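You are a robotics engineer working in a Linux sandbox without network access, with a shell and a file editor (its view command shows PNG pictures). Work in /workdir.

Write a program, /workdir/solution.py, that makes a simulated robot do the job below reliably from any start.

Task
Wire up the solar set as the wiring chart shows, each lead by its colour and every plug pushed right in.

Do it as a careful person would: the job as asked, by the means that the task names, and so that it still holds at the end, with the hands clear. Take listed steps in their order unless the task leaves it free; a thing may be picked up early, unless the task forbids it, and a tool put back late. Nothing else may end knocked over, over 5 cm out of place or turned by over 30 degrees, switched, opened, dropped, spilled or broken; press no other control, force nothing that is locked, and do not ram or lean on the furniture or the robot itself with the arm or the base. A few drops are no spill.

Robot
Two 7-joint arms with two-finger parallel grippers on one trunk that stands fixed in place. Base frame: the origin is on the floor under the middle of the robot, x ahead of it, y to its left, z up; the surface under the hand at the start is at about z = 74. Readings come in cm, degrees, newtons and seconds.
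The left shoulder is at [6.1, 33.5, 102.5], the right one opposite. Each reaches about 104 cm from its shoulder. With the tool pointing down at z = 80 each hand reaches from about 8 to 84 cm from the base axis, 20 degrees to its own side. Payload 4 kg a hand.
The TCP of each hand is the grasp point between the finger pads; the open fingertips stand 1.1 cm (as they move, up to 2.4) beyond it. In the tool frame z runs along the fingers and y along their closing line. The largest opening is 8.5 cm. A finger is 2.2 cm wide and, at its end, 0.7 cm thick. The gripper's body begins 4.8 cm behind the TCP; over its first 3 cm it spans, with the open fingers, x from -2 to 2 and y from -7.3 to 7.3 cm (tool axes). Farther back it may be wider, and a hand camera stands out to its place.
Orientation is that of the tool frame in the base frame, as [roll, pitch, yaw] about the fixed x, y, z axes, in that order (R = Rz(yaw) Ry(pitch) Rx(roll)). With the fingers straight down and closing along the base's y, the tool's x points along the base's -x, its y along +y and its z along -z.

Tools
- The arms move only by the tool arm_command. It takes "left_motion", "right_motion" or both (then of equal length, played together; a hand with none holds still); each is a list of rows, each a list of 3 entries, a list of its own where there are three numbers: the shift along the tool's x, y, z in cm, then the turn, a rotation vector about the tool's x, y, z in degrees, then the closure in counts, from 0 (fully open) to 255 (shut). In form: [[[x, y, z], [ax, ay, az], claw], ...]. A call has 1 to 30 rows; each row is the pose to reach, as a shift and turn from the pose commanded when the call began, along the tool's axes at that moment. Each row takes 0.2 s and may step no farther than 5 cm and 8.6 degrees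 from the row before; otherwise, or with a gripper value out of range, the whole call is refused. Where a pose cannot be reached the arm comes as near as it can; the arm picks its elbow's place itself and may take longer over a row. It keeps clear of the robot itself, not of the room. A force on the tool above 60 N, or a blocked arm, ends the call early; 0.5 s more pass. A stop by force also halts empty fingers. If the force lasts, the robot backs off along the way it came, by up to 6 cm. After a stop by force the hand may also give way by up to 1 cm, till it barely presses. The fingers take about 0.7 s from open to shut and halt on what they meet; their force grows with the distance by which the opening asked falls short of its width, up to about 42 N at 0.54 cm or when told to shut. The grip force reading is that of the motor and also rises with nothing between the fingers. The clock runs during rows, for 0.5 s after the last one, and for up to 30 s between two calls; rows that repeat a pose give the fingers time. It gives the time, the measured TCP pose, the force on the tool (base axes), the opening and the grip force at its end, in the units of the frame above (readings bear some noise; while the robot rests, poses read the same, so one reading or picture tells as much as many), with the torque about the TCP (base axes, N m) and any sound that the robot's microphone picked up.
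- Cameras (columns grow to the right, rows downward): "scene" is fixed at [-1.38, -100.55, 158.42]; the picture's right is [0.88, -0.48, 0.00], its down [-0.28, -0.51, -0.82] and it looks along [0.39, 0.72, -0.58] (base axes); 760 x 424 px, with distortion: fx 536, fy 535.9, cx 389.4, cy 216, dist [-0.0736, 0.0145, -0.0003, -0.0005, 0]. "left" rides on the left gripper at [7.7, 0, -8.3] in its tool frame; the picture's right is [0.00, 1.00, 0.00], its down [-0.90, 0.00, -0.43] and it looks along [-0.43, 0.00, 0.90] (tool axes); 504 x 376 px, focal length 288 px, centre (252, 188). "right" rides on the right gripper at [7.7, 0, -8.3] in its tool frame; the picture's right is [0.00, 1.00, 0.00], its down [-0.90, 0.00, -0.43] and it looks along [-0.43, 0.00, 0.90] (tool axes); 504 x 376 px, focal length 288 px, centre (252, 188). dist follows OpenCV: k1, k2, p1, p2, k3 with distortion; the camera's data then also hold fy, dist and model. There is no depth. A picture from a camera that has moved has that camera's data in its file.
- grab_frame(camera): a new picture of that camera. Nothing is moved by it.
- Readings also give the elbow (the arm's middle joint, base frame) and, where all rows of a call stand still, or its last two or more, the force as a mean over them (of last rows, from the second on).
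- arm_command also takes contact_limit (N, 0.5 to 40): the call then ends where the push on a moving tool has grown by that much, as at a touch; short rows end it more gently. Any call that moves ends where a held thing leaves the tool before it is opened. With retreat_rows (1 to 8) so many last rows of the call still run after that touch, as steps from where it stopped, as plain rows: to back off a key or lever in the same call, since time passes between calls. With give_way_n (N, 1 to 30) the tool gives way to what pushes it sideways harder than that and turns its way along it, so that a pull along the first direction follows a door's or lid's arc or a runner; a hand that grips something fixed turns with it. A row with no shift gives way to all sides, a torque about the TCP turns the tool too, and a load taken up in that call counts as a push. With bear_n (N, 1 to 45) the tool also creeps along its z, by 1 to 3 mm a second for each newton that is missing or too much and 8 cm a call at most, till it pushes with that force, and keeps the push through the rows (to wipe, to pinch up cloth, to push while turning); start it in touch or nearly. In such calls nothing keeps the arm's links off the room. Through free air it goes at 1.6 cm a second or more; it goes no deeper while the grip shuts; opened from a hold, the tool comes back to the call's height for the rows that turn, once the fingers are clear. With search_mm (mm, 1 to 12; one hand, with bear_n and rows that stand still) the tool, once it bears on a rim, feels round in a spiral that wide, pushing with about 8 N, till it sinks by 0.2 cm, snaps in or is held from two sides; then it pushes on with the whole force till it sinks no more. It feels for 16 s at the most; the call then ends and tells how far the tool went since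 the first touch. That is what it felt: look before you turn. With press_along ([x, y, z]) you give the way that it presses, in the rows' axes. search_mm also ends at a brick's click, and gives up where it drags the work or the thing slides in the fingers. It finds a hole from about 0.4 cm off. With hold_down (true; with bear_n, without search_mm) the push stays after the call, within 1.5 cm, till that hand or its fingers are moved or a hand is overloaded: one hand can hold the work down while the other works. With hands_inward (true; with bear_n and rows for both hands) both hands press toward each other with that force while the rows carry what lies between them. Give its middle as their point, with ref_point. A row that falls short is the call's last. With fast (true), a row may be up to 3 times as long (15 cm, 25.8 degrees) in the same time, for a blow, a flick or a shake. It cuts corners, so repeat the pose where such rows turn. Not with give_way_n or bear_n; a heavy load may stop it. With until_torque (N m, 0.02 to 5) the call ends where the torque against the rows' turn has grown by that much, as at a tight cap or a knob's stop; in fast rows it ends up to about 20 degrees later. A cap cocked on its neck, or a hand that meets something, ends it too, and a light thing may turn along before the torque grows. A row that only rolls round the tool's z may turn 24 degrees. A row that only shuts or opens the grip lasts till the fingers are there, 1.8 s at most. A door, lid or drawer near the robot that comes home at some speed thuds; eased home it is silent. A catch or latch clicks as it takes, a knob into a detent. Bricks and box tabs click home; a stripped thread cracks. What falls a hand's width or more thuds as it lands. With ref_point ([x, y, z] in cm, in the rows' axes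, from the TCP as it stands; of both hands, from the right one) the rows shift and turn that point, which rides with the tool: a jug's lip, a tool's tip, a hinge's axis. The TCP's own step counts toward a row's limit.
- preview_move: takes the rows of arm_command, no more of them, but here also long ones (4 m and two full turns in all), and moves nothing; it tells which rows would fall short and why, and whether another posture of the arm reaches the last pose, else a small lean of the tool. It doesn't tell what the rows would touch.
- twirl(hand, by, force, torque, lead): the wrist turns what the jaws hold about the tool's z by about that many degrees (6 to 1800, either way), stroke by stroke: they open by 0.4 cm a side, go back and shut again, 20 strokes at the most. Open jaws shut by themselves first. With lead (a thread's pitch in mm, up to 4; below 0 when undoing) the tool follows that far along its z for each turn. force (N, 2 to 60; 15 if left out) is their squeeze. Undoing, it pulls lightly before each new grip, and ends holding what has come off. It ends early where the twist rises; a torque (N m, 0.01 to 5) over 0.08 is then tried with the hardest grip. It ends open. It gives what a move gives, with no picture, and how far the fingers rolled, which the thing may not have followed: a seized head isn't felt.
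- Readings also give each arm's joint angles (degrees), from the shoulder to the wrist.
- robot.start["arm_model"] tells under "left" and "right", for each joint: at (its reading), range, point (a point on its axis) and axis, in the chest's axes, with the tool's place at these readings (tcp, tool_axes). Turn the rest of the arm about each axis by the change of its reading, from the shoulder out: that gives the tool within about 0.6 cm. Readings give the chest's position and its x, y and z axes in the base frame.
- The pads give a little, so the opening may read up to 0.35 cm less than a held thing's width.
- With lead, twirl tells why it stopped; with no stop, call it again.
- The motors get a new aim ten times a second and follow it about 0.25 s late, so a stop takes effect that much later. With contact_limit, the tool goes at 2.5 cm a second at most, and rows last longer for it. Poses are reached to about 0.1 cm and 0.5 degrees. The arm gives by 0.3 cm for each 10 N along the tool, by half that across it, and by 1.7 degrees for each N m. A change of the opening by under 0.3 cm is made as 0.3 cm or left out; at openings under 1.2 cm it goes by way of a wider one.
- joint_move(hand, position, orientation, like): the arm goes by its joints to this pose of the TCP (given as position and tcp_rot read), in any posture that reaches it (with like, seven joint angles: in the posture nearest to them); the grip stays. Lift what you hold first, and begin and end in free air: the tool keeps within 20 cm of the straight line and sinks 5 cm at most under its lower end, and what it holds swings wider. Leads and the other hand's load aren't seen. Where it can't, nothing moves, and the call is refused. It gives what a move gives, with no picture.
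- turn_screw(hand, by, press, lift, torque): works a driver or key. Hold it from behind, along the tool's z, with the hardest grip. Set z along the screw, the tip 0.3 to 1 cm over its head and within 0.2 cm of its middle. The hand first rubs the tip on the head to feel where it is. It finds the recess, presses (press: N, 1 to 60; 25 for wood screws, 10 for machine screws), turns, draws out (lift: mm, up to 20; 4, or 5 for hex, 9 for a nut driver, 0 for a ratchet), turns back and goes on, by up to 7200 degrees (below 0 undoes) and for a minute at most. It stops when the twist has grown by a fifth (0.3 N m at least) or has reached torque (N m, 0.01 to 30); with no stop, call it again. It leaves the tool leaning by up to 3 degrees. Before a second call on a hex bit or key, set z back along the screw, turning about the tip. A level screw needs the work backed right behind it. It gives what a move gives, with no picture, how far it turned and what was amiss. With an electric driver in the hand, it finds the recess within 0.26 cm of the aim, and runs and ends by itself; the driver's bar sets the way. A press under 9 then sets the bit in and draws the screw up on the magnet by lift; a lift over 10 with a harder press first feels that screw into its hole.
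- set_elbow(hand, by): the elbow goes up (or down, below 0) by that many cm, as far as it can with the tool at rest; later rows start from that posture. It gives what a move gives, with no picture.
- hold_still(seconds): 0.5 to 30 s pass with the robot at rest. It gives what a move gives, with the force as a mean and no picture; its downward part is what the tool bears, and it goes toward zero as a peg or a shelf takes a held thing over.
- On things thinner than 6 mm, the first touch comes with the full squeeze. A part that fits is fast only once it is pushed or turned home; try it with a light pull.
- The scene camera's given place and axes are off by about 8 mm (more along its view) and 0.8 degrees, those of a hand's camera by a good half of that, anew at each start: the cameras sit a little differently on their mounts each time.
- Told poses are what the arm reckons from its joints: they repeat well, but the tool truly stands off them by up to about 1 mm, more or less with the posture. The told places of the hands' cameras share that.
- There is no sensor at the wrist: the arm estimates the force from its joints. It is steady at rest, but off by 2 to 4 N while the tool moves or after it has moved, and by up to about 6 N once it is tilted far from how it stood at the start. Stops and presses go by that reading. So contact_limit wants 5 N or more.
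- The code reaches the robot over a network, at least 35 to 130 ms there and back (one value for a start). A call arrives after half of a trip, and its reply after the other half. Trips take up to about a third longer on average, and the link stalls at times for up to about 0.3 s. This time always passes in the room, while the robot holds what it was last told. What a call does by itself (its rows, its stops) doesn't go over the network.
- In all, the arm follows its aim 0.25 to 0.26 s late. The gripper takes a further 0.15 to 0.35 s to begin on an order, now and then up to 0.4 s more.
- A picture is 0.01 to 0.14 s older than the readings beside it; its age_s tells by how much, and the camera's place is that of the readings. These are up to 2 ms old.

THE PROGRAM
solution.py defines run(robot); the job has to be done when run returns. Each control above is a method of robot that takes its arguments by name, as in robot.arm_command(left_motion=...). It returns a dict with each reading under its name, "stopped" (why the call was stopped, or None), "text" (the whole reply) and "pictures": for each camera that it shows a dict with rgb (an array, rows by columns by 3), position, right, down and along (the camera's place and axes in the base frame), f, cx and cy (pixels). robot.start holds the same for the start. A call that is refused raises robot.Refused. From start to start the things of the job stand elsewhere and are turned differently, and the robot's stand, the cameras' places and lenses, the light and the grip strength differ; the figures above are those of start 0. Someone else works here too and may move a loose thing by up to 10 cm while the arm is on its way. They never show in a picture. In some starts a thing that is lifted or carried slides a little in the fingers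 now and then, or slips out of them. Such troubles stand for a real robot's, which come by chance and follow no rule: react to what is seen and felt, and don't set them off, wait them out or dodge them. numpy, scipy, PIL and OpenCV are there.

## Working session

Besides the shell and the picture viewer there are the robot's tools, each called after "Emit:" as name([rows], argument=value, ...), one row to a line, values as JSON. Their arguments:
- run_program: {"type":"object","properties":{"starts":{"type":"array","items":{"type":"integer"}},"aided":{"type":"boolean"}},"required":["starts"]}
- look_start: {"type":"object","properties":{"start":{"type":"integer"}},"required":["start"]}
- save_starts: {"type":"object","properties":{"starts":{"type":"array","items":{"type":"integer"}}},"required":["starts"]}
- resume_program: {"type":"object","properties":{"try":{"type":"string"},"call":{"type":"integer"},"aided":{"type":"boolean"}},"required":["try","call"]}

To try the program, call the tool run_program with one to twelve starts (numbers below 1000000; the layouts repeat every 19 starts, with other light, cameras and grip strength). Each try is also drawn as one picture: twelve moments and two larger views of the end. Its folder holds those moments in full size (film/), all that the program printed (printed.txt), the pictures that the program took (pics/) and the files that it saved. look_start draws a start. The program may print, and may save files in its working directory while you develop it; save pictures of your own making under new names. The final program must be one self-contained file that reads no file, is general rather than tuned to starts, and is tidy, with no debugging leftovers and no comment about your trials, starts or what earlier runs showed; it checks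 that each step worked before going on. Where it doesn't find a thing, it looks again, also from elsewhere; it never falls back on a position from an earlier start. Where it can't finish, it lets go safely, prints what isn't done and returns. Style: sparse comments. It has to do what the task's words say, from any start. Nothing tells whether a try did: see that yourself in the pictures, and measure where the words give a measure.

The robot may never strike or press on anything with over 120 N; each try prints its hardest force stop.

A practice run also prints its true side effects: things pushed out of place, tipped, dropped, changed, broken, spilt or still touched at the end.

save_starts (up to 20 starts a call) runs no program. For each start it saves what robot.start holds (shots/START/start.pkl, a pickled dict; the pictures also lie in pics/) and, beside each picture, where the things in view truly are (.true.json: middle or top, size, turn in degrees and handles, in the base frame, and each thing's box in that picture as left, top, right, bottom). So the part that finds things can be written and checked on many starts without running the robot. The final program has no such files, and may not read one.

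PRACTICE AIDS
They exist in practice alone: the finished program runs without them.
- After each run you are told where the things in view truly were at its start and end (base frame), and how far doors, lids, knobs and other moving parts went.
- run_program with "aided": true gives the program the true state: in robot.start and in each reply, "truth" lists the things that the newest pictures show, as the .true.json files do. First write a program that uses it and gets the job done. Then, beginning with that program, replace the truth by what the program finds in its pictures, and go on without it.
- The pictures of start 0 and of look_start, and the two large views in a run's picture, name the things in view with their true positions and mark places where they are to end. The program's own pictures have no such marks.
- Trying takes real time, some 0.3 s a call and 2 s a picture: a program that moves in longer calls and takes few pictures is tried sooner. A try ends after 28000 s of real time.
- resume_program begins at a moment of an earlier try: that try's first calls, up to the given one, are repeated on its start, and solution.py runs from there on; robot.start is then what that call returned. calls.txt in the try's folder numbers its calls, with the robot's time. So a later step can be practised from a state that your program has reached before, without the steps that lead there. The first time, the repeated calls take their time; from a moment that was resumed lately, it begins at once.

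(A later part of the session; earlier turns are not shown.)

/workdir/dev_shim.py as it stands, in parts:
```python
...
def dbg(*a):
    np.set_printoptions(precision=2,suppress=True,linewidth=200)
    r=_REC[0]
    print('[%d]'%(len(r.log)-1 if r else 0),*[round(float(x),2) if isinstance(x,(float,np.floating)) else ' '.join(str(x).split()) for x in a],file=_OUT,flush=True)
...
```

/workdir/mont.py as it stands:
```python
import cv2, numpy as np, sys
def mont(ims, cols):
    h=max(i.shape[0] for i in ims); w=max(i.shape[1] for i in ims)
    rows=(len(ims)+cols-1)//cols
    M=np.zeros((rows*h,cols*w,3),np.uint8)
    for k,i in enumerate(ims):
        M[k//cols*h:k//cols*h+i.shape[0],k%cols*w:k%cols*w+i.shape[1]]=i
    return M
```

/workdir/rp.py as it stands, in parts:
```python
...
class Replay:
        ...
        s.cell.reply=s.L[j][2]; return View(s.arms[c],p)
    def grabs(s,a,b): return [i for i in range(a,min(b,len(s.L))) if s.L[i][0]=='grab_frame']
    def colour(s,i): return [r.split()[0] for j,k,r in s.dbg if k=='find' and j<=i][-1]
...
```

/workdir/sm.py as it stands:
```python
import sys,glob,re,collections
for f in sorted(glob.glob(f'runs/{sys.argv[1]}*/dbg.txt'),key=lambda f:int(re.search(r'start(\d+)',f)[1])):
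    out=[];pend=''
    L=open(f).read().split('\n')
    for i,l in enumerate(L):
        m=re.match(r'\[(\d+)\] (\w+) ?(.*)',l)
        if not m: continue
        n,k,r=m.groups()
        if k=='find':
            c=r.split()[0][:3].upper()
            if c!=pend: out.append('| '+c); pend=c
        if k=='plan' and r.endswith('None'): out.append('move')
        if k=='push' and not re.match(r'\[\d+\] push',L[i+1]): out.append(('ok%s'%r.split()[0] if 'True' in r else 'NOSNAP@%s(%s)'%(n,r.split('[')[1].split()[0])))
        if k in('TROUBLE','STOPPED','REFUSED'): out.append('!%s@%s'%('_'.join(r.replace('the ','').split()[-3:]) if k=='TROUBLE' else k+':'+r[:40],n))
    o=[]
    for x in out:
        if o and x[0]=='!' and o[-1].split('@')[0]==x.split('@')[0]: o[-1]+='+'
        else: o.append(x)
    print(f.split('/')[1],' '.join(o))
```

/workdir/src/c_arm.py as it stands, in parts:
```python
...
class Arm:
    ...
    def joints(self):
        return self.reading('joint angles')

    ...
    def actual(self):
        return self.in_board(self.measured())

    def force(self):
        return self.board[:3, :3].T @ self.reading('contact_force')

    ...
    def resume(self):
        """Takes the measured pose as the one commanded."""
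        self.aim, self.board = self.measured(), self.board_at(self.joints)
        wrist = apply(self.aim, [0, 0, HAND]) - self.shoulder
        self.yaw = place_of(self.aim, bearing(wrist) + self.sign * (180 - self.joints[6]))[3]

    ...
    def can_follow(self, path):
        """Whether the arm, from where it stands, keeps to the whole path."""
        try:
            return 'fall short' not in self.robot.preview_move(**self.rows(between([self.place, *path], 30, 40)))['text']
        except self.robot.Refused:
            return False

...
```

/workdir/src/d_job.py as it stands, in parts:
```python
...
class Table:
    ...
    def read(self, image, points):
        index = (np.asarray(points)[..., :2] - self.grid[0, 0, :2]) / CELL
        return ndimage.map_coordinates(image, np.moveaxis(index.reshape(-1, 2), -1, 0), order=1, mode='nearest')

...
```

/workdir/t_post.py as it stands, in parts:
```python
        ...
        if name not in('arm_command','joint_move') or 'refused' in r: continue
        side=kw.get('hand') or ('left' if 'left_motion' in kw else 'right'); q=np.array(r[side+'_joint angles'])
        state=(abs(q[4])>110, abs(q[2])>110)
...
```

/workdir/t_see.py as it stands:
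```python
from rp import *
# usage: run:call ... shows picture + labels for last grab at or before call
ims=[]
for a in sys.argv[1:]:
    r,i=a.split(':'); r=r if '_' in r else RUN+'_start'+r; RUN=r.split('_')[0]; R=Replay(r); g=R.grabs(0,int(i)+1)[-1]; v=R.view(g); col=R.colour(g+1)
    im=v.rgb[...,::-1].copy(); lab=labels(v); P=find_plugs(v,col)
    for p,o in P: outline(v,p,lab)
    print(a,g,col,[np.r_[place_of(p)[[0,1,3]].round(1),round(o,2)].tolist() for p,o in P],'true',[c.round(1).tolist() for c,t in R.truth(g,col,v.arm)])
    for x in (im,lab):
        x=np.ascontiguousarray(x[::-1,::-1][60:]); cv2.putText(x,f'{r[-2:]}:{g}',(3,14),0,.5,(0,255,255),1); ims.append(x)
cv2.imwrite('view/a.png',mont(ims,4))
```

Emit:
run_program(starts=[0,1,2,3,4,5,6,7,8,9,10,11], aided=true)

```text
start 0: the program ran to its end; ended at 1295 s after 710 calls; force stops 0; side effects: none; picture: runs/012_start0/film.png
truly, at the start (base frame, cm): yellow lead middle [55.1, 7.5, 74.3]; yellow plug middle [53.9, 17.8, 74.6], turned 19.0 degrees; yellow plug middle [58.0, 18.8, 74.6], turned -170.0 degrees; red lead middle [53.1, -15.4, 74.5]; red plug middle [45.4, -4.7, 74.6], turned 27.0 degrees; red plug middle [49.4, -3.3, 74.6], turned 14.0 degrees; black lead middle [57.6, -46.8, 74.5]; black plug middle [54.7, -33.7, 74.6], turned -170.0 degrees; black plug middle [59.2, -34.6, 74.6], turned -172.0 degrees; white lead middle [43.1, -8.6, 74.2]; white plug middle [36.7, 2.4, 74.6], turned -164.0 degrees; white plug middle [40.5, 4.2, 74.6], turned 35.0 degrees; blue lead middle [47.0, 14.5, 74.3]; blue plug middle [46.0, 27.5, 74.6], turned 168.0 degrees; blue plug middle [50.1, 27.1, 74.6], turned 98.0 degrees; orange lead middle [54.3, -13.3, 74.3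]
truly, at the end (base frame, cm): yellow lead middle [52.7, 20.3, 77.9]; yellow plug middle [60.6, 10.8, 79.0], turned 91.0 degrees; red lead middle [49.7, 13.4, 77.4]; red plug middle [60.6, 19.5, 79.0], turned -90.0 degrees; red plug middle [60.5, 7.0, 79.1], turned 26.0 degrees; black lead middle [48.8, -4.1, 77.1]; black plug middle [60.5, 3.1, 78.9], turned 93.0 degrees; black plug middle [60.5, -10.8, 78.9], turned 92.0 degrees; white lead middle [49.2, -7.7, 76.8]; white plug middle [60.5, -4.0, 79.0], turned 98.0 degrees; white plug middle [60.6, -17.8, 79.0], turned 90.0 degrees; blue lead middle [36.1, -16.9, 74.2]; blue plug middle [48.3, -17.0, 74.6], turned -89.0 degrees; blue plug middle [49.2, -14.4, 74.6], turned -95.0 degrees; orange lead middle [53.4, -27.4, 77.1]; orange plug middle [60.5, -14.4, 79.0], turned -82.0 degrees
wall 3046 s, cpu 36 s

start 1: the program ran to its end; ended at 914 s after 547 calls; force stops 0; side effects: none; picture: runs/012_start1/film.png
truly, at the start (base frame, cm): yellow lead middle [63.8, 17.5, 74.3]; yellow plug middle [62.4, 30.4, 74.6], turned 3.0 degrees; yellow plug middle [66.6, 30.1, 74.6], turned 167.0 degrees; red lead middle [57.1, -10.7, 74.2]; red plug middle [54.8, 2.0, 74.6], turned 93.0 degrees; red plug middle [59.0, 2.1, 74.6], turned 76.0 degrees; black lead middle [64.6, -38.4, 74.3]; black plug middle [62.5, -25.9, 74.6], turned -58.0 degrees; black plug middle [67.1, -25.3, 74.6], turned 11.0 degrees; white lead middle [50.4, -10.6, 74.3]; white plug middle [47.4, 2.1, 74.6], turned 160.0 degrees; white plug middle [51.6, 2.4, 74.6], turned 30.0 degrees; blue lead middle [53.5, 9.8, 74.3]; blue plug middle [49.6, 20.1, 74.6], turned 151.0 degrees; blue plug middle [53.4,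 18.4, 74.6], turned -2.0 degrees; orange lead middle [63.1, -23.8, 74.3]
truly, at the end (base frame, cm): yellow lead middle [59.5, 21.4, 77.1]; yellow plug middle [70.5, 10.8, 79.0], turned -135.0 degrees; yellow plug middle [70.6, 31.0, 79.0], turned 91.0 degrees; red lead middle [60.0, 11.9, 77.5]; red plug middle [70.6, 7.0, 79.0], turned 14.0 degrees; red plug middle [70.6, 19.5, 79.0], turned 91.0 degrees; black lead middle [59.0, -4.8, 77.9]; black plug middle [70.5, -10.8, 79.0], turned -90.0 degrees; black plug middle [70.6, 3.2, 79.0], turned 90.0 degrees; white lead middle [58.7, -9.9, 76.5]; white plug middle [70.6, -4.0, 79.0], turned -93.0 degrees; white plug middle [70.6, -17.8, 79.0], turned -91.0 degrees; blue lead middle [63.0, -30.7, 81.4]; blue plug middle [70.5, -31.4, 79.0], turned -92.0 degrees; blue plug middle [70.5, -24.9, 79.0], turned -86.0 degrees; orange lead middle [61.8, -27.2, 76.9]
wall 2238 s, cpu 28 s

start 2: the program ran to its end; ended at 1006 s after 640 calls; force stops 0; side effects: none; picture: runs/012_start2/film.png
truly, at the start (base frame, cm): yellow lead middle [58.0, 1.3, 74.3]; yellow plug middle [56.5, 14.1, 74.6], turned 5.0 degrees; yellow plug middle [60.7, 13.9, 74.6], turned 167.0 degrees; red lead middle [51.3, -24.6, 74.5]; red plug middle [49.6, -12.4, 74.6], turned 173.0 degrees; red plug middle [53.8, -12.4, 74.6], turned 172.0 degrees; black lead middle [62.3, -49.6, 74.3]; black plug middle [58.6, -37.2, 74.6], turned 159.0 degrees; black plug middle [62.7, -36.7, 74.6], turned 37.0 degrees; white lead middle [40.1, -11.3, 74.3]; white plug middle [41.3, 1.6, 74.6], turned -12.0 degrees; white plug middle [44.5, 0.8, 74.6], turned -25.0 degrees; blue lead middle [46.6, 8.4, 74.3]; blue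 plug middle [48.0, 21.3, 74.6], turned 158.0 degrees; blue plug middle [52.0, 20.2, 74.6], turned 7.0 degrees; orange lead middle [55.0, -13.7, 74.3]
truly, at the end (base frame, cm): yellow lead middle [54.3, 16.0, 77.1]; yellow plug middle [65.5, 5.9, 79.0], turned 137.0 degrees; yellow plug middle [65.5, 25.9, 79.1], turned 87.0 degrees; red lead middle [55.4, 7.9, 77.0]; red plug middle [65.6, 2.0, 79.0], turned 63.0 degrees; red plug middle [65.6, 14.5, 79.0], turned 89.0 degrees; black lead middle [53.7, -9.5, 77.3]; black plug middle [65.6, -15.8, 79.0], turned -89.0 degrees; black plug middle [65.5, -1.8, 79.0], turned 90.0 degrees; white lead middle [53.7, -15.8, 76.5]; white plug middle [65.5, -22.8, 79.0], turned -91.0 degrees; white plug middle [65.6, -9.0, 79.0], turned -116.0 degrees; blue lead middle [57.0, -17.4, 77.3]; blue plug middle [48.9, -12.5, 74.6], turned -140.0 degrees; blue plug middle [65.5, -29.8, 79.1], turned 36.0 degrees; orange lead middle [57.9, -32.6, 76.5]
wall 2533 s, cpu 32 s

start 3: the program ran to its end; ended at 1628 s after 938 calls; force stops 0; side effects: none; picture: runs/012_start3/film.png
truly, at the start (base frame, cm): yellow lead middle [70.8, -26.9, 74.3]; yellow plug middle [80.1, -18.0, 74.6], turned -51.0 degrees; yellow plug middle [82.5, -21.5, 74.6], turned 117.0 degrees; red lead middle [44.7, -46.6, 74.7]; red plug middle [49.3, -35.5, 74.6], turned -28.0 degrees; red plug middle [52.9, -37.7, 74.6], turned 147.0 degrees; black lead middle [33.2, -68.9, 74.3]; black plug middle [40.6, -58.3, 74.6], turned 113.0 degrees; black plug middle [43.6, -61.2, 74.6], turned -20.0 degrees; white lead middle [49.1, -36.3, 74.3]; white plug middle [50.9, -23.4, 74.6], turned 130.0 degrees; white plug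 middle [54.9, -24.6, 74.6], turned 0.0 degrees; blue lead middle [59.6, -26.3, 74.2]; blue plug middle [66.0, -14.8, 74.6], turned 130.0 degrees; blue plug middle [68.9, -17.9, 74.6], turned -12.0 degrees; orange lead middle [48.6, -50.5, 74.2]
truly, at the end (base frame, cm): yellow lead middle [40.4, -38.8, 74.5]; yellow plug middle [31.4, -56.7, 74.6], turned 1.0 degrees; yellow plug middle [54.9, -40.0, 75.0], turned -151.0 degrees; red lead middle [61.9, -31.2, 76.8]; red plug middle [77.3, -29.0, 78.8], turned -83.0 degrees; red plug middle [68.9, -37.9, 79.0], turned 42.0 degrees; black lead middle [52.1, -38.8, 77.9]; black plug middle [66.2, -40.5, 79.0], turned -122.0 degrees; black plug middle [56.3, -50.5, 78.9], turned -134.0 degrees; white lead middle [49.0, -41.2, 76.3]; white plug middle [61.2, -45.6, 79.0], turned -133.0 degrees; white plug middle [51.4, -55.4, 79.0], turned 51.0 degrees; blue lead middle [39.7, -57.8, 77.2]; blue plug middle [46.5, -60.4, 78.9], turned -123.0 degrees; blue plug middle [41.8, -65.1, 79.0], turned 45.0 degrees; orange lead middle [37.7, -54.8, 76.1]
wall 3792 s, cpu 50 s

start 4: the program ran to its end; ended at 763 s after 506 calls; force stops 0; side effects: none; picture: runs/012_start4/film.png
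truly, at the start (base frame, cm): yellow lead middle [62.8, 19.2, 74.3]; yellow plug middle [62.3, 32.1, 74.6], turned -2.0 degrees; yellow plug middle [66.5, 31.6, 74.6], turned 166.0 degrees; red lead middle [63.8, -18.7, 74.3]; red plug middle [56.3, -8.1, 74.6], turned -168.0 degrees; red plug middle [60.1, -6.3, 74.6], turned -168.0 degrees; black lead middle [67.0, -37.8, 74.3]; black plug middle [63.9, -26.0, 74.6], turned -169.0 degrees; black plug middle [67.8, -24.6, 74.6], turned -34.0 degrees; white lead middle [47.7, -7.7, 74.3]; white plug middle [48.2, 5.2, 74.6], turned 160.0 degrees; white plug middle [52.3, 4.4, 74.6], turned 10.0 degrees; blue lead middle [50.2, 15.9, 74.2]; blue plug middle [50.7, 28.6, 74.6], turned 166.0 degrees; blue plug middle [54.8, 27.7, 74.6], turned 5.0 degrees; orange lead middle [68.4, -11.3, 74.7]
truly, at the end (base frame, cm): yellow lead middle [59.4, 21.4, 77.1]; yellow plug middle [70.6, 10.8, 79.0], turned -78.0 degrees; yellow plug middle [70.6, 31.0, 79.0], turned 90.0 degrees; red lead middle [59.2, 13.0, 76.5]; red plug middle [70.6, 7.0, 79.0], turned 90.0 degrees; red plug middle [70.6, 19.5, 79.0], turned 95.0 degrees; black lead middle [60.3, -11.0, 76.2]; black plug middle [70.6, -10.8, 79.0], turned 98.0 degrees; black plug middle [60.5, 0.9, 75.0], turned -18.0 degrees; white lead middle [58.9, -8.8, 76.9]; white plug middle [70.6, -4.0, 79.0], turned 28.0 degrees; white plug middle [70.6, -17.8, 79.0], turned 82.0 degrees; blue lead middle [59.1, -26.1, 78.2]; blue plug middle [70.5, -24.8, 78.9], turned 92.0 degrees; blue plug middle [70.6, -31.5, 79.0], turned 90.0 degrees; orange lead middle [59.8, -26.8, 76.5]
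wall 1765 s, cpu 24 s

start 5: the program ran to its end; ended at 867 s after 574 calls; force stops 1, the hardest at 74 N; side effects: none; picture: runs/012_start5/film.png
truly, at the start (base frame, cm): yellow lead middle [67.2, 20.6, 74.2]; yellow plug middle [63.6, 32.8, 74.6], turned 16.0 degrees; yellow plug middle [67.8, 33.7, 74.6], turned -171.0 degrees; red lead middle [47.3, -16.1, 74.2]; red plug middle [45.2, -3.3, 74.6], turned 171.0 degrees; red plug middle [49.4, -3.3, 74.6], turned 1.0 degrees; black lead middle [67.6, -32.8, 74.2]; black plug middle [64.1, -20.6, 74.6], turned -176.0 degrees; black plug middle [68.2, -19.7, 74.6], turned -172.0 degrees; white lead middle [51.6, -3.6, 74.4]; white plug middle [50.4, 9.2, 74.6], turned -177.0 degrees; white plug middle [53.5, 9.1, 74.6], turned 176.0 degrees; blue lead middle [52.9, 16.5, 74.2]; blue plug middle [46.0, 27.6, 74.6], turned 174.0 degrees; blue plug middle [50.1, 27.4, 74.6], turned 15.0 degrees; orange lead middle [66.6, -8.6, 74.2]
truly, at the end (base frame, cm): yellow plug middle [70.5, 15.8, 79.0], turned -91.0 degrees; red lead middle [58.7, 18.9, 77.5]; red plug middle [70.6, 12.0, 79.0], turned 84.0 degrees; red plug middle [70.6, 24.5, 79.0], turned 90.0 degrees; black lead middle [62.6, -1.5, 76.7]; black plug middle [70.5, 8.2, 78.9], turned -94.0 degrees; black plug middle [70.5, -5.8, 78.9], turned 177.0 degrees; white lead middle [58.3, -6.1, 76.7]; white plug middle [70.6, 1.0, 79.0], turned 71.0 degrees; white plug middle [70.5, -12.8, 79.0], turned 90.0 degrees; blue lead middle [58.8, -22.3, 76.8]; blue plug middle [70.6, -26.5, 79.0], turned -91.0 degrees; blue plug middle [70.6, -19.8, 79.0], turned 58.0 degrees; orange lead middle [62.1, -21.5, 76.7];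 orange plug middle [70.4, -9.3, 79.0], turned -85.0 degrees; orange plug middle [70.3, -34.6, 79.0], turned 87.0 degrees
wall 1957 s, cpu 26 s

start 6: the program ran to its end; ended at 939 s after 623 calls; force stops 0; side effects: none; picture: runs/012_start6/film.png
truly, at the start (base frame, cm): yellow lead middle [62.2, 24.0, 74.3]; yellow plug middle [62.9, 36.9, 74.6], turned -6.0 degrees; yellow plug middle [67.0, 36.0, 74.6], turned 158.0 degrees; red lead middle [61.3, -0.8, 74.3]; red plug middle [54.7, 10.4, 74.6], turned -174.0 degrees; red plug middle [58.6, 11.9, 74.6], turned -173.0 degrees; black lead middle [62.6, -30.1, 74.4]; black plug middle [63.6, -17.3, 74.6], turned -18.0 degrees; black plug middle [68.5, -18.3, 74.6], turned -38.0 degrees; white lead middle [46.1, 2.3, 74.3]; white plug middle [45.3, 15.2, 74.6], turned 150.0 degrees; white plug middle [49.5, 14.8, 74.6], turned 20.0 degrees; blue lead middle [45.8, 23.4, 74.2]; blue plug middle [51.3, 35.1, 74.6], turned -34.0 degrees; blue plug middle [54.7, 32.7, 74.6], turned -34.0 degrees; orange lead middle [65.5, -7.1, 74.6]
truly, at the end (base frame, cm): yellow lead middle [60.9, 35.9, 76.6]; yellow plug middle [70.6, 25.8, 79.0], turned -80.0 degrees; yellow plug middle [70.4, 46.0, 79.0], turned -86.0 degrees; red lead middle [64.0, 28.2, 76.6]; red plug middle [70.6, 34.5, 79.0], turned -90.0 degrees; red plug middle [70.6, 22.0, 79.0], turned 96.0 degrees; black lead middle [57.5, 3.5, 76.8]; black plug middle [58.3, 14.5, 74.6], turned -58.0 degrees; black plug middle [70.5, 4.2, 79.0], turned -92.0 degrees; white lead middle [59.2, 3.8, 76.6]; white plug middle [70.6, -2.8, 79.0], turned -93.0 degrees; white plug middle [70.4, 11.0, 79.0], turned -26.0 degrees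; blue lead middle [59.0, -12.8, 77.3]; blue plug middle [70.6, -9.8, 79.0], turned -88.0 degrees; blue plug middle [70.6, -16.5, 79.0], turned 89.0 degrees; orange lead middle [63.3, -13.9, 77.6]
wall 2264 s, cpu 29 s

start 7: the program ran to its end; ended at 717 s after 477 calls; force stops 0; side effects: none; picture: runs/012_start7/film.png
truly, at the start (base frame, cm): yellow lead middle [56.4, 13.4, 74.3]; yellow plug middle [52.1, 25.6, 74.6], turned 16.0 degrees; yellow plug middle [56.2, 26.4, 74.6], turned -179.0 degrees; red lead middle [48.7, -5.9, 74.3]; red plug middle [50.9, 6.4, 74.6], turned 145.0 degrees; red plug middle [53.8, 6.2, 74.6], turned -7.0 degrees; black lead middle [57.4, -39.5, 74.3]; black plug middle [57.1, -26.5, 74.6], turned 158.0 degrees; black plug middle [61.2, -27.2, 74.6], turned 173.0 degrees; white lead middle [40.6, -0.5, 74.4]; white plug middle [40.3, 12.0, 74.6], turned -30.0 degrees; white plug middle [44.7, 11.6, 74.6], turned 163.0 degrees; blue lead middle [60.8, 26.5, 74.3]; blue plug middle [54.9, 38.0, 74.6], turned -169.0 degrees; blue plug middle [58.9, 39.3, 74.6], turned 111.0 degrees; orange lead middle [52.9, -12.3, 74.3]
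truly, at the end (base frame, cm): yellow lead middle [54.7, 26.6, 77.0]; yellow plug middle [65.6, 36.0, 79.0], turned 90.0 degrees; red lead middle [53.3, 18.2, 76.7]; red plug middle [65.5, 24.5, 79.1], turned -110.0 degrees; black lead middle [55.5, 1.6, 76.3]; black plug middle [65.5, -5.8, 79.0], turned 92.0 degrees; white lead middle [53.5, -4.4, 77.0]; white plug middle [65.6, -12.8, 79.0], turned -92.0 degrees; blue lead middle [53.4, -23.2, 76.6]; blue plug middle [65.5, -26.5, 79.0], turned -91.0 degrees; blue plug middle [65.5, -19.8, 79.1], turned 108.0 degrees; orange lead middle [57.0, -22.1, 77.1]; orange plug middle [65.6, -9.3, 79.0], turned -8.0 degrees; orange plug middle [65.6, -34.5, 79.0], turned 90.0 degrees; green lead middle [56.8, -29.1, 77.0]; green plug middle [65.6, -16.3, 79.0], turned -88.0 degrees
wall 1722 s, cpu 22 s

start 8: the program ran to its end; ended at 968 s after 655 calls; force stops 0; side effects: wv white a on the floor; wv white b on the floor; picture: runs/012_start8/film.png
truly, at the start (base frame, cm): yellow lead middle [57.3, 2.7, 74.3]; yellow plug middle [58.2, 15.6, 74.6], turned -4.0 degrees; yellow plug middle [62.3, 14.7, 74.6], turned 158.0 degrees; red lead middle [57.7, -23.0, 74.4]; red plug middle [49.9, -12.5, 74.6], turned 31.0 degrees; red plug middle [54.2, -10.6, 74.6], turned -87.0 degrees; black lead middle [62.6, -46.3, 74.2]; black plug middle [58.0, -34.4, 74.6], turned -176.0 degrees; black plug middle [62.1, -33.2, 74.6], turned 138.0 degrees; white lead middle [40.9, -10.4, 74.2]; white plug middle [41.9, 2.5, 74.6], turned 150.0 degrees; white plug middle [46.0, 1.5, 74.6], turned -2.0 degrees; blue lead middle [54.7, 17.0, 74.2]; blue plug middle [53.0, 29.5, 74.6], turned -177.0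 degrees; blue plug middle [57.2, 30.0, 74.6], turned 49.0 degrees; orange lead middle [58.8, -13.5, 74.3]
truly, at the end (base frame, cm): yellow lead middle [55.8, 14.8, 77.6]; yellow plug middle [65.5, 25.9, 79.0], turned -87.0 degrees; red lead middle [55.0, 9.0, 76.4]; red plug middle [65.6, 2.0, 79.0], turned 21.0 degrees; red plug middle [65.6, 14.4, 79.0], turned 87.0 degrees; black lead middle [56.2, -9.6, 77.0]; black plug middle [65.6, -15.8, 79.0], turned 151.0 degrees; black plug middle [65.6, -1.8, 79.0], turned -92.0 degrees; white lead middle [23.8, -16.3, 1.3]; white plug middle [35.0, -12.1, 0.6], turned -55.0 degrees; white plug middle [34.7, -7.9, 0.6], turned -60.0 degrees; blue lead middle [53.8, -32.9, 77.2]; blue plug middle [65.5, -29.8, 79.1], turned 91.0 degrees; blue plug middle [65.5, -36.5, 78.9], turned -111.0 degrees; orange lead middle [55.2, -31.3, 76.4]; orange plug middle [65.6, -19.3, 79.0], turned 3.0 degrees
wall 3096 s, cpu 34 s

start 9: the program ran to its end; ended at 863 s after 553 calls; force stops 1, the hardest at 60 N; side effects: none; picture: runs/012_start9/film.png
truly, at the start (base frame, cm): yellow lead middle [50.6, 26.6, 74.3]; yellow plug middle [48.5, 39.1, 74.6], turned 179.0 degrees; yellow plug middle [52.7, 39.6, 74.6], turned 179.0 degrees; red lead middle [41.9, -2.0, 74.3]; red plug middle [36.5, 10.4, 74.6], turned -38.0 degrees; red plug middle [42.6, 10.7, 74.6], turned 179.0 degrees; black lead middle [45.8, -30.3, 74.3]; black plug middle [49.0, -17.8, 74.6], turned 143.0 degrees; black plug middle [52.9, -19.5, 74.6], turned -11.0 degrees; white lead middle [36.6, 5.0, 74.3]; white plug middle [35.7, 17.9, 74.6], turned 168.0 degrees; white plug middle [40.0, 17.5, 74.6], turned 2.0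 degrees; blue lead middle [46.2, 26.8, 74.3]; blue plug middle [39.6, 37.8, 74.6], turned 25.0 degrees; blue plug middle [42.7, 39.2, 74.6], turned 22.0 degrees; orange lead middle [53.2, 2.1, 74.2]
truly, at the end (base frame, cm): yellow lead middle [44.6, 35.7, 76.7]; yellow plug middle [55.6, 46.0, 79.1], turned 115.0 degrees; yellow plug middle [55.5, 25.8, 79.0], turned -89.0 degrees; red lead middle [44.6, 29.1, 77.5]; red plug middle [55.6, 34.5, 79.1], turned -89.0 degrees; red plug middle [55.6, 22.0, 79.0], turned -90.0 degrees; black lead middle [43.7, 11.2, 76.6]; black plug middle [55.6, 18.2, 79.0], turned 91.0 degrees; white lead middle [43.6, 2.2, 77.5]; white plug middle [55.6, -2.8, 79.0], turned -90.0 degrees; blue lead middle [43.6, -15.4, 77.1]; blue plug middle [55.5, -16.5, 79.0], turned -97.0 degrees; blue plug middle [55.6, -9.8, 79.0], turned 90.0 degrees; orange lead middle [47.3, -12.1, 77.8]; orange plug middle [55.5, -24.5, 79.0], turned 90.0 degrees; green lead middle [47.1, -19.3, 77.9]
wall 2043 s, cpu 25 s

start 10: the program ran to its end; ended at 1111 s after 625 calls; force stops 0; side effects: none; picture: runs/012_start10/film.png
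truly, at the start (base frame, cm): yellow lead middle [48.6, 17.3, 74.3]; yellow plug middle [49.0, 30.2, 74.6], turned -5.0 degrees; yellow plug middle [53.2, 29.4, 74.6], turned 159.0 degrees; red lead middle [42.3, -21.2, 74.3]; red plug middle [39.0, -9.7, 74.6], turned 9.0 degrees; red plug middle [43.2, -9.2, 74.6], turned 165.0 degrees; black lead middle [49.9, -50.6, 74.3]; black plug middle [49.3, -37.7, 74.6], turned 150.0 degrees; black plug middle [53.5, -38.1, 74.6], turned 19.0 degrees; white lead middle [39.6, -11.9, 74.3]; white plug middle [31.5, -1.8, 74.6], turned -170.0 degrees; white plug middle [35.2, 0.3, 74.6], turned 55.0 degrees; blue lead middle [40.3, 4.5, 74.2]; blue plug middle [39.1, 17.6, 74.6], turned 167.0 degrees; blue plug middle [43.2, 16.9, 74.6], turned 40.0 degrees; orange lead middle [51.8, -21.8, 74.2]
truly, at the end (base frame, cm): yellow lead middle [44.5, 16.6, 77.0]; yellow plug middle [55.5, 5.8, 79.0], turned 13.0 degrees; yellow plug middle [55.5, 26.0, 79.0], turned 91.0 degrees; red lead middle [46.1, 7.3, 76.9]; red plug middle [55.6, 2.0, 79.0], turned -90.0 degrees; red plug middle [55.6, 14.5, 79.0], turned 89.0 degrees; black lead middle [45.7, -6.3, 77.3]; black plug middle [55.6, -15.8, 79.0], turned 91.0 degrees; black plug middle [55.6, -1.8, 79.0], turned 90.0 degrees; white lead middle [43.7, -13.9, 76.8]; white plug middle [55.6, -9.0, 79.0], turned 104.0 degrees; white plug middle [55.6, -22.8, 79.0], turned 90.0 degrees; blue lead middle [44.3, -30.8, 76.2]; blue plug middle [55.6, -36.5, 79.0], turned 93.0 degrees; blue plug middle [55.6, -29.8, 79.0], turned -64.0 degrees; orange lead middle [50.1, -30.2, 76.4]
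wall 2342 s, cpu 26 s

start 11: the program ran to its end; ended at 864 s after 518 calls; force stops 0; side effects: none; picture: runs/012_start11/film.png
truly, at the start (base frame, cm): yellow lead middle [54.7, 32.5, 74.3]; yellow plug middle [54.2, 45.4, 74.6], turned -1.0 degrees; yellow plug middle [58.4, 44.9, 74.6], turned 163.0 degrees; red lead middle [46.4, -3.9, 74.3]; red plug middle [44.6, 8.9, 74.6], turned -9.0 degrees; red plug middle [48.7, 8.0, 74.6], turned 85.0 degrees; black lead middle [57.0, -29.1, 74.2]; black plug middle [53.4, -16.9, 74.6], turned -175.0 degrees; black plug middle [57.5, -16.0, 74.6], turned 19.0 degrees; white lead middle [43.0, 10.6, 74.3]; white plug middle [38.0, 22.6, 74.6], turned 168.0 degrees; white plug middle [42.1, 23.6, 74.6], turned 36.0 degrees; blue lead middle [34.9, 35.6, 74.2]; blue plug middle [39.7, 47.6, 74.6], turned -31.0 degrees; blue plug middle [43.3, 45.5, 74.6], turned -31.0 degrees; orange lead middle [52.9, 6.0, 74.2]
truly, at the end (base frame, cm): yellow lead middle [52.0, 36.3, 76.8]; yellow plug middle [60.6, 46.0, 79.0], turned 162.0 degrees; yellow plug middle [60.6, 25.8, 79.0], turned 90.0 degrees; red lead middle [50.2, 31.2, 78.4]; red plug middle [60.6, 22.0, 79.0], turned -90.0 degrees; red plug middle [60.4, 34.5, 79.0], turned -88.0 degrees; black lead middle [49.7, 11.4, 76.8]; black plug middle [60.6, 4.2, 79.0], turned 42.0 degrees; black plug middle [60.6, 18.2, 79.0], turned 90.0 degrees; white lead middle [48.9, 4.4, 77.4]; white plug middle [60.6, -2.8, 79.0], turned -49.0 degrees; white plug middle [60.6, 11.0, 79.0], turned 89.0 degrees; blue lead middle [48.6, -13.4, 77.2]; blue plug middle [60.5, -16.5, 79.1], turned -98.0 degrees; blue plug middle [60.6, -9.8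, 79.0], turned -91.0 degrees; orange lead middle [51.6, -12.0, 77.6]
wall 1998 s, cpu 23 s
```

```bash
cd /workdir && python3 - <<'EOF'
s=open('sm.py').read()
s=s.replace("""        if k=='plan' and r.endswith('None'): out.append('move')""","""        if k=='TUG': tug=True
        if k=='plan':
            if tug: out.append('TUG@'+n)
            elif r.endswith('None'): out.append('move')
            tug=False
        if k=='cord' and float(r.split()[0])<0.1: out.append('(empty)')
        if k in('END','inspect'): out.append('\\n   %s %s'%(k,r) if r not in('{}',) else '')""").replace("out=[];pend=''","out=[];pend='';tug=False").replace("if o and x[0]=='!'","if o and x[:1]=='!'")
s=s.replace("""if k=='push' and not re.match(r'\\[\\d+\\] push',L[i+1]): out.append(('ok%s'%r.split()[0] if""","""if k=='push' and not re.match(r'\\[\\d+\\] push (?!7 )',L[i+1]): out.append(('ok' if""")
open('sm.py','w').write(s)
EOF
python3 sm.py 012
```

```text
012_start0 | YEL ok ok | ORA ok TUG@110 !STOPPED:stopped in row 14 (left hand): the force@114 TUG@147 ok | BLA TUG@186 ok TUG@231 TUG@256 !STOPPED:stopped in row 26 (left hand): the force@261 TUG@272 TUG@287 !STOPPED:stopped in row 7 (left hand): the force @291 ok | RED TUG@325 !STOPPED:stopped in row 8 (left hand): the force @329 TUG@342 ok ok | GRE TUG@411 ok ok | WHI TUG@480 ok ok | BLU move move !not_be_carried@581 TUG@589 TUG@604 TUG@620 TUG@635 TUG@649 TUG@663 TUG@678  
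   END ['blue']
012_start1 | YEL ok ok | ORA ok ok | BLA TUG@155 ok ok | RED ok TUG@250 ok | GRE ok TUG@315 ok | WHI ok ok | BLU move move move move ok ok  
   END []
012_start2 | YEL ok TUG@56 TUG@70 ok | ORA ok ok | BLA TUG@185 move ok ok | RED ok ok | GRE ok ok | WHI ok ok | BLU move move move NOSNAP@512(0.04) NOSNAP@522(0.67) NOSNAP@527(0.67) !not_go_home@532 TUG@540 TUG@554 TUG@568 ok !as_it_seemed@616  
   END ['blue']
012_start3 | YEL move move move move move move TUG@145 TUG@159 TUG@173 | ORA ok ok | BLA ok TUG@279 !STOPPED:stopped in row 10 (right hand): the forc@283 TUG@296 TUG@323 !where_it_was@324 TUG@341 !where_it_was@342 TUG@359 !where_it_was@360 TUG@376 !STOPPED:stopped in row 5 (right hand): the force@381 ok | RED TUG@416 ok TUG@460 !STOPPED:stopped in row 7 (right hand): the force@464 TUG@474 TUG@489 !STOPPED:stopped in row 12 (right hand): the held@511 !not_be_carried@514 TUG@520 NOSNAP@549(0.65) NOSNAP@558(0.67) !STOPPED:stopped in row 7 (right hand): the held @559 !not_go_home@562 TUG@577 !where_it_was@578 | GRE ok TUG@613 NOSNAP@643(-0.08) NOSNAP@647(-0.54) NOSNAP@651(-0.65) !not_go_home@656 ok | WHI ok ok | BLU move move move move move move !fingers_missed_plug@844 move ok ok  
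   END ['yellow', 'red']
012_start4 | YEL ok ok | ORA ok ok | BLA ok ok | RED ok ok | GRE ok ok | WHI ok !not_be_carried@362 !STOPPED:stopped in row 6 (right hand): the arm w@364 !STOPPED:stopped in row 4 (right hand): the held @366 ok | BLU move move ok ok 
   inspect {'controller load': 4} 
   END ['black']
012_start5 | YEL ok ok | ORA ok ok | BLA TUG@156 !STOPPED:stopped in row 16 (right hand): the forc@161 !STOPPED:stopped in row 9 (right hand): the arm w@167 !STOPPED:stopped in row 6 (right hand): the arm w@169++ !STOPPED:stopped in row 5 (right hand): the force@192 !not_be_carried@196 !cannot_be_taken@199++ TUG@222 NOSNAP@257(-0.79) ok ok | RED ok ok | GRE TUG@346 NOSNAP@380(-0.77) ok ok | WHI ok ok | BLU move ok ok  
   END []
012_start6 | YEL ok ok | ORA ok move !where_it_was@174+ TUG@192 ok | BLA !cannot_be_taken@231++++ TUG@247 !STOPPED:stopped in row 12 (right hand): the forc@252 NOSNAP@282(-1.08) NOSNAP@286(-1.13) NOSNAP@290(-1.5) !not_go_home@295 NOSNAP@323(-0.7) NOSNAP@328(-1.03) NOSNAP@332(-0.7) !not_go_home@337 ok | RED ok ok | GRE ok ok | WHI ok TUG@506 ok | BLU ok ok  
   END ['black']
012_start7 | YEL ok ok | ORA ok ok | BLA ok ok | RED ok TUG@234 ok | GRE ok ok | WHI ok ok | BLU ok TUG@415 ok  
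   END []
012_start8 | YEL TUG@31 NOSNAP@64(-0.09) !STOPPED:stopped in row 3 (left hand): the arm wa@65 NOSNAP@65(-0.09) NOSNAP@69(-0.63) NOSNAP@73(-0.65) !not_go_home@78 ok ok | ORA ok ok | BLA ok ok | RED ok ok | GRE ok ok | WHI !was_not_seen@382++++++++ | BLU TUG@542 move ok NOSNAP@621(-0.53) ok  
   END ['white']
012_start9 | YEL ok ok | ORA ok ok | BLA TUG@167 !STOPPED:stopped in row 1 (right hand): the force@188 NOSNAP@201(0.62) NOSNAP@207(0.61) NOSNAP@211(0.62) !not_go_home@216 ok ok | RED NOSNAP@291(-0.8) NOSNAP@295(-1.17) ok ok | GRE ok ok | WHI ok ok | BLU NOSNAP@465(-0.8) NOSNAP@470(-0.76) ok !where_it_was@488+ TUG@501 ok  
   END []
012_start10 | YEL ok ok | ORA NOSNAP@104(0.62) !STOPPED:stopped in row 8 (left hand): the held t@105 NOSNAP@110(0.65) !not_go_home@114 TUG@121 !where_it_was@122 TUG@130 !where_it_was@131 TUG@167 ok ok | BLA TUG@241 NOSNAP@272(-0.8) NOSNAP@276(-0.83) ok ok | RED ok ok | GRE ok ok | WHI ok ok | BLU ok NOSNAP@531(-0.15) NOSNAP@535(-0.79) NOSNAP@539(-0.75) !not_go_home@544 NOSNAP@566(-0.12) NOSNAP@571(-0.68) NOSNAP@576(-0.67) !not_go_home@581 ok  
   END []
012_start11 | YEL ok ok | ORA ok ok | BLA TUG@168 !STOPPED:stopped in row 6 (right hand): the force@173 ok ok | RED TUG@236 !STOPPED:stopped in row 19 (right hand): the forc@240 NOSNAP@272(0.55) NOSNAP@276(0.55) NOSNAP@285(0.53) !not_go_home@290 ok ok | GRE ok ok | WHI ok ok | BLU ok ok  
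   END []
```

```bash
cd /workdir && cat > d.sh <<'EOF'
#!/bin/bash
# d.sh RUN START FROM TO
awk -v a=$3 -v b=$4 '{n=substr($1,2,length($1)-2)+0; if(n>=a&&n<=b) print}' runs/$1_start$2/dbg.txt | grep -v "] free " | cut -c1-${5:-170}
EOF
chmod +x d.sh; ./d.sh 012 5 148 225; echo; ./d.sh 012 9 160 190; echo; ./d.sh 012 4 345 372
```

```text
[153] find black -53.7 [ -3.6 -55.8 -78.3 0.69]
[153] TUG
[156] plan 176.02 right [ -8. -57. -67. 0.] [-12. -48.] [-17. -48. 0. 0.] None
[160] cord 1.19 [ -7.3 -56.78 0.27 -66.37 -0.07 0.43] [2.31 1.09 6. ]
[161] STOPPED stopped in row 16 (right hand): the force on the tool changed by as much as was asked; the commanded pose now
[162] tugged 1.19 [ 0.2 0.1 -0.6]
[167] STOPPED stopped in row 9 (right hand): the arm was blocked; the commanded pose is now the measured one
[169] STOPPED stopped in row 6 (right hand): the arm was blocked; the commanded pose is now the measured one
[171] STOPPED stopped in row 6 (right hand): the arm was blocked; the commanded pose is now the measured one
[173] STOPPED stopped in row 6 (right hand): the arm was blocked; the commanded pose is now the measured one
[176] find black -48.0 [-12.5 -53.5 124.1 0.76] [ -3.1 -50.8 104.4 0.68]
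[179] cannot right [ -12. -54. -236. 0.] [-12. -39.8] controller load ition: [29.85, 41.87, 110.48] left_tcp_rot: [179.9, 0.0, -135.0] left_contact_force: [-0.9, -2.6, 0.
[182] plan 83.14 right [ -12. -54. -236. 0.] [-18. -55.8] [-14. -28. 0. 12.] controller load
[186] hover [-12.64 -53.25 0.6 125.52 -0. 0. ] 0.85 0.0
[189] gripped 1.19 42.6 [-0.41 0.06 -0.4 0.22 12.04 0.12] [ 1.2 1.2 -1.6]
[192] STOPPED stopped in row 5 (right hand): the force on the tool passed its limit at 74 N (the readings are from after the
[192] carried False 1.19 [ 15.32 -9.12 -19.05] 272.3
[196] TROUBLE the plug could not be carried
[199] find black -55.77 [ -1.9 -33.2 97. 0.75] [-12.9 -60.1 -39. 0.71]
[199] TUG
[199] TROUBLE the black lead cannot be taken
[202] find black -33.6
[207] find black -17 [ -1.9 -33.4 94.2 0.68]
[207] TUG
[207] TROUBLE the black lead cannot be taken
[210] find black -36.3 [ -1.8 -44.9 -83.3 0.67] [ -1.8 -33.4 96.9 0.63] [-14.1 -59.4 -46.9 0.61]
[210] TUG
[210] TROUBLE the black lead cannot be taken
[213] find black -41.7 [-14.3 -59.1 -47.6 0.6]
[218] find black -61 [ -2. -33. 98.5 0.75] [-12.9 -60. -38.1 0.69]
[218] TUG
[222] plan 27.58 right [ -16. -57. -243. 0.] [-12. -44.] [ -16. -44. -180. 0.] None

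[164] calibrated right 7 7 88 [0.05 0.1 0.21] [56.93 46.01 74.02 0.02] [-0.02 0.35 1.14 -0.35 -0.21 0.02 -0.04] [ 0. -0.04 0.04 -0.02 -0.01 -0.02 0. ]
[167] plan 57.09 right [ -10. -69. -117. 0.] [-12. -72.] [ -19. -72. -180. 0.] None
[170] cord 0.33 [ -10.14 -69.07 0.08 -117.66 0.06 0.08] [0.9 0.3 0. ]
[171] tugged 0.33 [0.5 0.1 0.1]
[178] find black -72.0 [-10.9 -68.3 28.8 0.79] [-12.7 -71.1 -12.3 0.73]
[181] plan 79.45 right [-13. -71. -12. 0.] [-20. -55.8] [-14. -28. 0. 0.] controller load
[185] hover [-12.79 -71.15 0.6 -8.53 -0. 0. ] 0.81 0.59
[188] STOPPED stopped in row 1 (right hand): the force on the tool passed its limit at 60 N (the readings are from after the
[188] gripped 1.2 28.6 [-0.34 0.1 0.01 0.26 12.08 0.42] [ 0.2 -0.8 1.5]
[190] top [-11.98 -71.01 50.02 0.01 45. 0.02] [ 1.6 0.4 -1.1]

[347] find white -47.0 [ -19.9 -34.8 -100.1 0.74]
[350] plan 54.79 right [ -20. -34. -100. 0.] [ -1.73 -48.8 ] [-14. -49. 0. 0.] fuse hub 2
[354] hover [ -19.99 -34.91 0.62 -103.13 -0. 0. ] 0.69 1.0
[357] gripped 1.21 43.8 [-0.36 0.01 -0.25 -0.23 11.88 0.1 ] [ 1.1 -0.6 1.3]
[358] carried False 1.21 [ 17.14 28.88 -11.08] 553.6
[362] TROUBLE the plug could not be carried
[364] STOPPED stopped in row 6 (right hand): the arm was blocked; the commanded pose is now the measured one
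[366] STOPPED stopped in row 4 (right hand): the held thing left the tool; the commanded pose is now the measured one
[369] find white -46.94 [-11.7 -46.1 -78.7 0.82]
[372] plan 51.32 right [-12. -46. -79. 0.] [ -1.73 -48.8 ] [-14. -49. 0. 0.] fuse hub 2
```

```bash
cd /workdir && export OMP_NUM_THREADS=1 OPENBLAS_NUM_THREADS=1 && cat lg.py && cat > t_calls.py <<'EOF'
from rp import *
R=Replay(sys.argv[1]); np.set_printoptions(precision=1,suppress=True,linewidth=200)
for i in range(int(sys.argv[2]),int(sys.argv[3])+1):
    n,kw,r=R.L[i]
    if n in('grab_frame','preview_move'): print(i,n[:4]); continue
    if 'refused' in r: print(i,n,r); continue
    side='left' if 'left_motion' in kw or kw.get('hand')=='left' else 'right'; a=R.arms[side]; R.cell.reply=r; a.resume()
    print(i,side[0],len(kw.get(side+'_motion',[])),a.actual[:5],'F',a.force(),'op',a.opening,(r['stopped'] or '')[:60].replace('stopped in ',''),*([a.joints.round().astype(int)] if len(sys.argv)>4 else []))
EOF
python3 t_calls.py 012_start5 158 175; python3 t_calls.py 012_start5 189 196; python3 t_see.py 012_start5:153 5:157 5:176 5:199 012_start4:347 4:351 4:369 012_start9:182 > /dev/null
```

```text
import pickle,cv2,numpy as np,sys,glob
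from mont import mont
np.set_printoptions(precision=2,suppress=True,linewidth=200)
def load(r):
    L=pickle.load(open(glob.glob(f'runs/{r}*/log.pkl')[0],'rb'))
    return L
def pic(l):
    c,p=list(l[2]['pictures'].items())[0]; return c,dict(p,rgb=cv2.imdecode(p['rgb'],1))
def show(L,idx,out='view/a.png',cols=4,crop=None,z=1):
    ims=[]
    for i in idx:
        if L[i][0]!='grab_frame': continue
        c,p=pic(L[i]); im=p['rgb'][...,::-1]
        if c!='scene':
            im=im[::-1,::-1]
            if crop: im=im[crop[0]:crop[1],crop[2]:crop[3]]
        else: im=im[:376,100:604]
        im=cv2.resize(np.ascontiguousarray(im),None,fx=z,fy=z,interpolation=cv2.INTER_CUBIC); cv2.putText(im,str(i),(3,14),0,.5,(0,255,255),1); ims.append(im)
    cv2.imwrite(out,mont(ims,cols))
if __name__=='__main__':
    L=load(sys.argv[1]); show(L,eval(sys.argv[2]),**(eval('dict(%s)'%sys.argv[3]) if len(sys.argv)>3 else {}))
158 r 8 [ -7.5 -56.9   0.2 -66.9   0.2] F [-1.   0.8  1. ] op 2.05 
159 r 4 [ -7.5 -56.9   0.2 -66.9   0. ] F [ 0.4 -0.   6. ] op 2.09 
160 r 1 [ -7.3 -56.8   0.3 -66.4  -0.1] F [2.3 1.1 6. ] op 1.19 
161 r 25 [-10.8 -56.5   9.2  -6.3  -0. ] F [ 2.8  4.2 -0.9] op 1.19 row 16 (right hand): the force on the tool change
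162 r 5 [-11.  -56.6   1.5  -6.4  -0.1] F [ 0.2  0.1 -0.6] op 1.19 
163 r 2 [-11.1 -56.6   1.6  -6.4  -0.1] F [ 1.2 -0.  -0. ] op 1.19 
164 r 1 [-11.1 -56.6   1.6  -6.4  -0.1] F [ 1.3 -0.3 -0.1] op 2.09 
165 r 5 [-12.1 -56.6   7.5  -6.5  -0. ] F [1.1 0.9 0.4] op 2.09 
166 prev
167 r 11 [-14.6 -52.1  15.1  -3.5  -4.5] F [  9.2   0.3 -14.6] op 2.09 row 9 (right hand): the arm was blocked; the comm
168 prev
169 r 8 [-12.4 -52.8  17.2  -2.1   0.4] F [ 12.2   5.6 -16.1] op 2.12 row 6 (right hand): the arm was blocked; the comm
170 prev
171 r 9 [-12.2 -51.8  17.2  -1.4  -1.1] F [  6.4  -6.1 -10.8] op 2.02 row 6 (right hand): the arm was blocked; the comm
172 prev
173 r 8 [-13.9 -51.7  16.9 -25.8  -0.1] F [ 5.8 -2.1 -8.5] op 2.09 row 6 (right hand): the arm was blocked; the comm
174 prev
175 r 9 [-17.4 -63.7  28.5   0.5  -0.3] F [0.2 0.9 0.1] op 2.09 
189 r 1 [ -12.5  -53.6    0.2 -234.3   12. ] F [ 1.2  1.2 -1.6] op 1.19 
190 r 18 [ -14.   -54.2   10.3 -149.5   12.2] F [ 2.1 -4.  -2.7] op 1.19 
191 r 18 [-13.1 -56.7  12.3 -13.6  13.9] F [ 19.1 -27.2 -14.5] op 1.19 
192 r 18 [-12.2 -58.5  15.4  -5.2  19.2] F [ 15.3  -9.1 -19.1] op 1.19 row 5 (right hand): the force on the tool passed 
193 r 11 [-11.3 -55.8   1.6  -4.8  12.2] F [ 3.6 -5.6  1.8] op 1.19 
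194 r 2 [-11.3 -55.8   1.6  -4.8  12.2] F [ 3.5 -5.7  1.7] op 1.19 
195 r 1 [-11.1 -56.1   1.7  -4.7  12.6] F [ 0.5 -0.1  2. ] op 2.16 
196 r 5 [-12.4 -55.7   7.2  -4.6  11.9] F [ 5.3 -5.1 -0.8] op 2.2 
```

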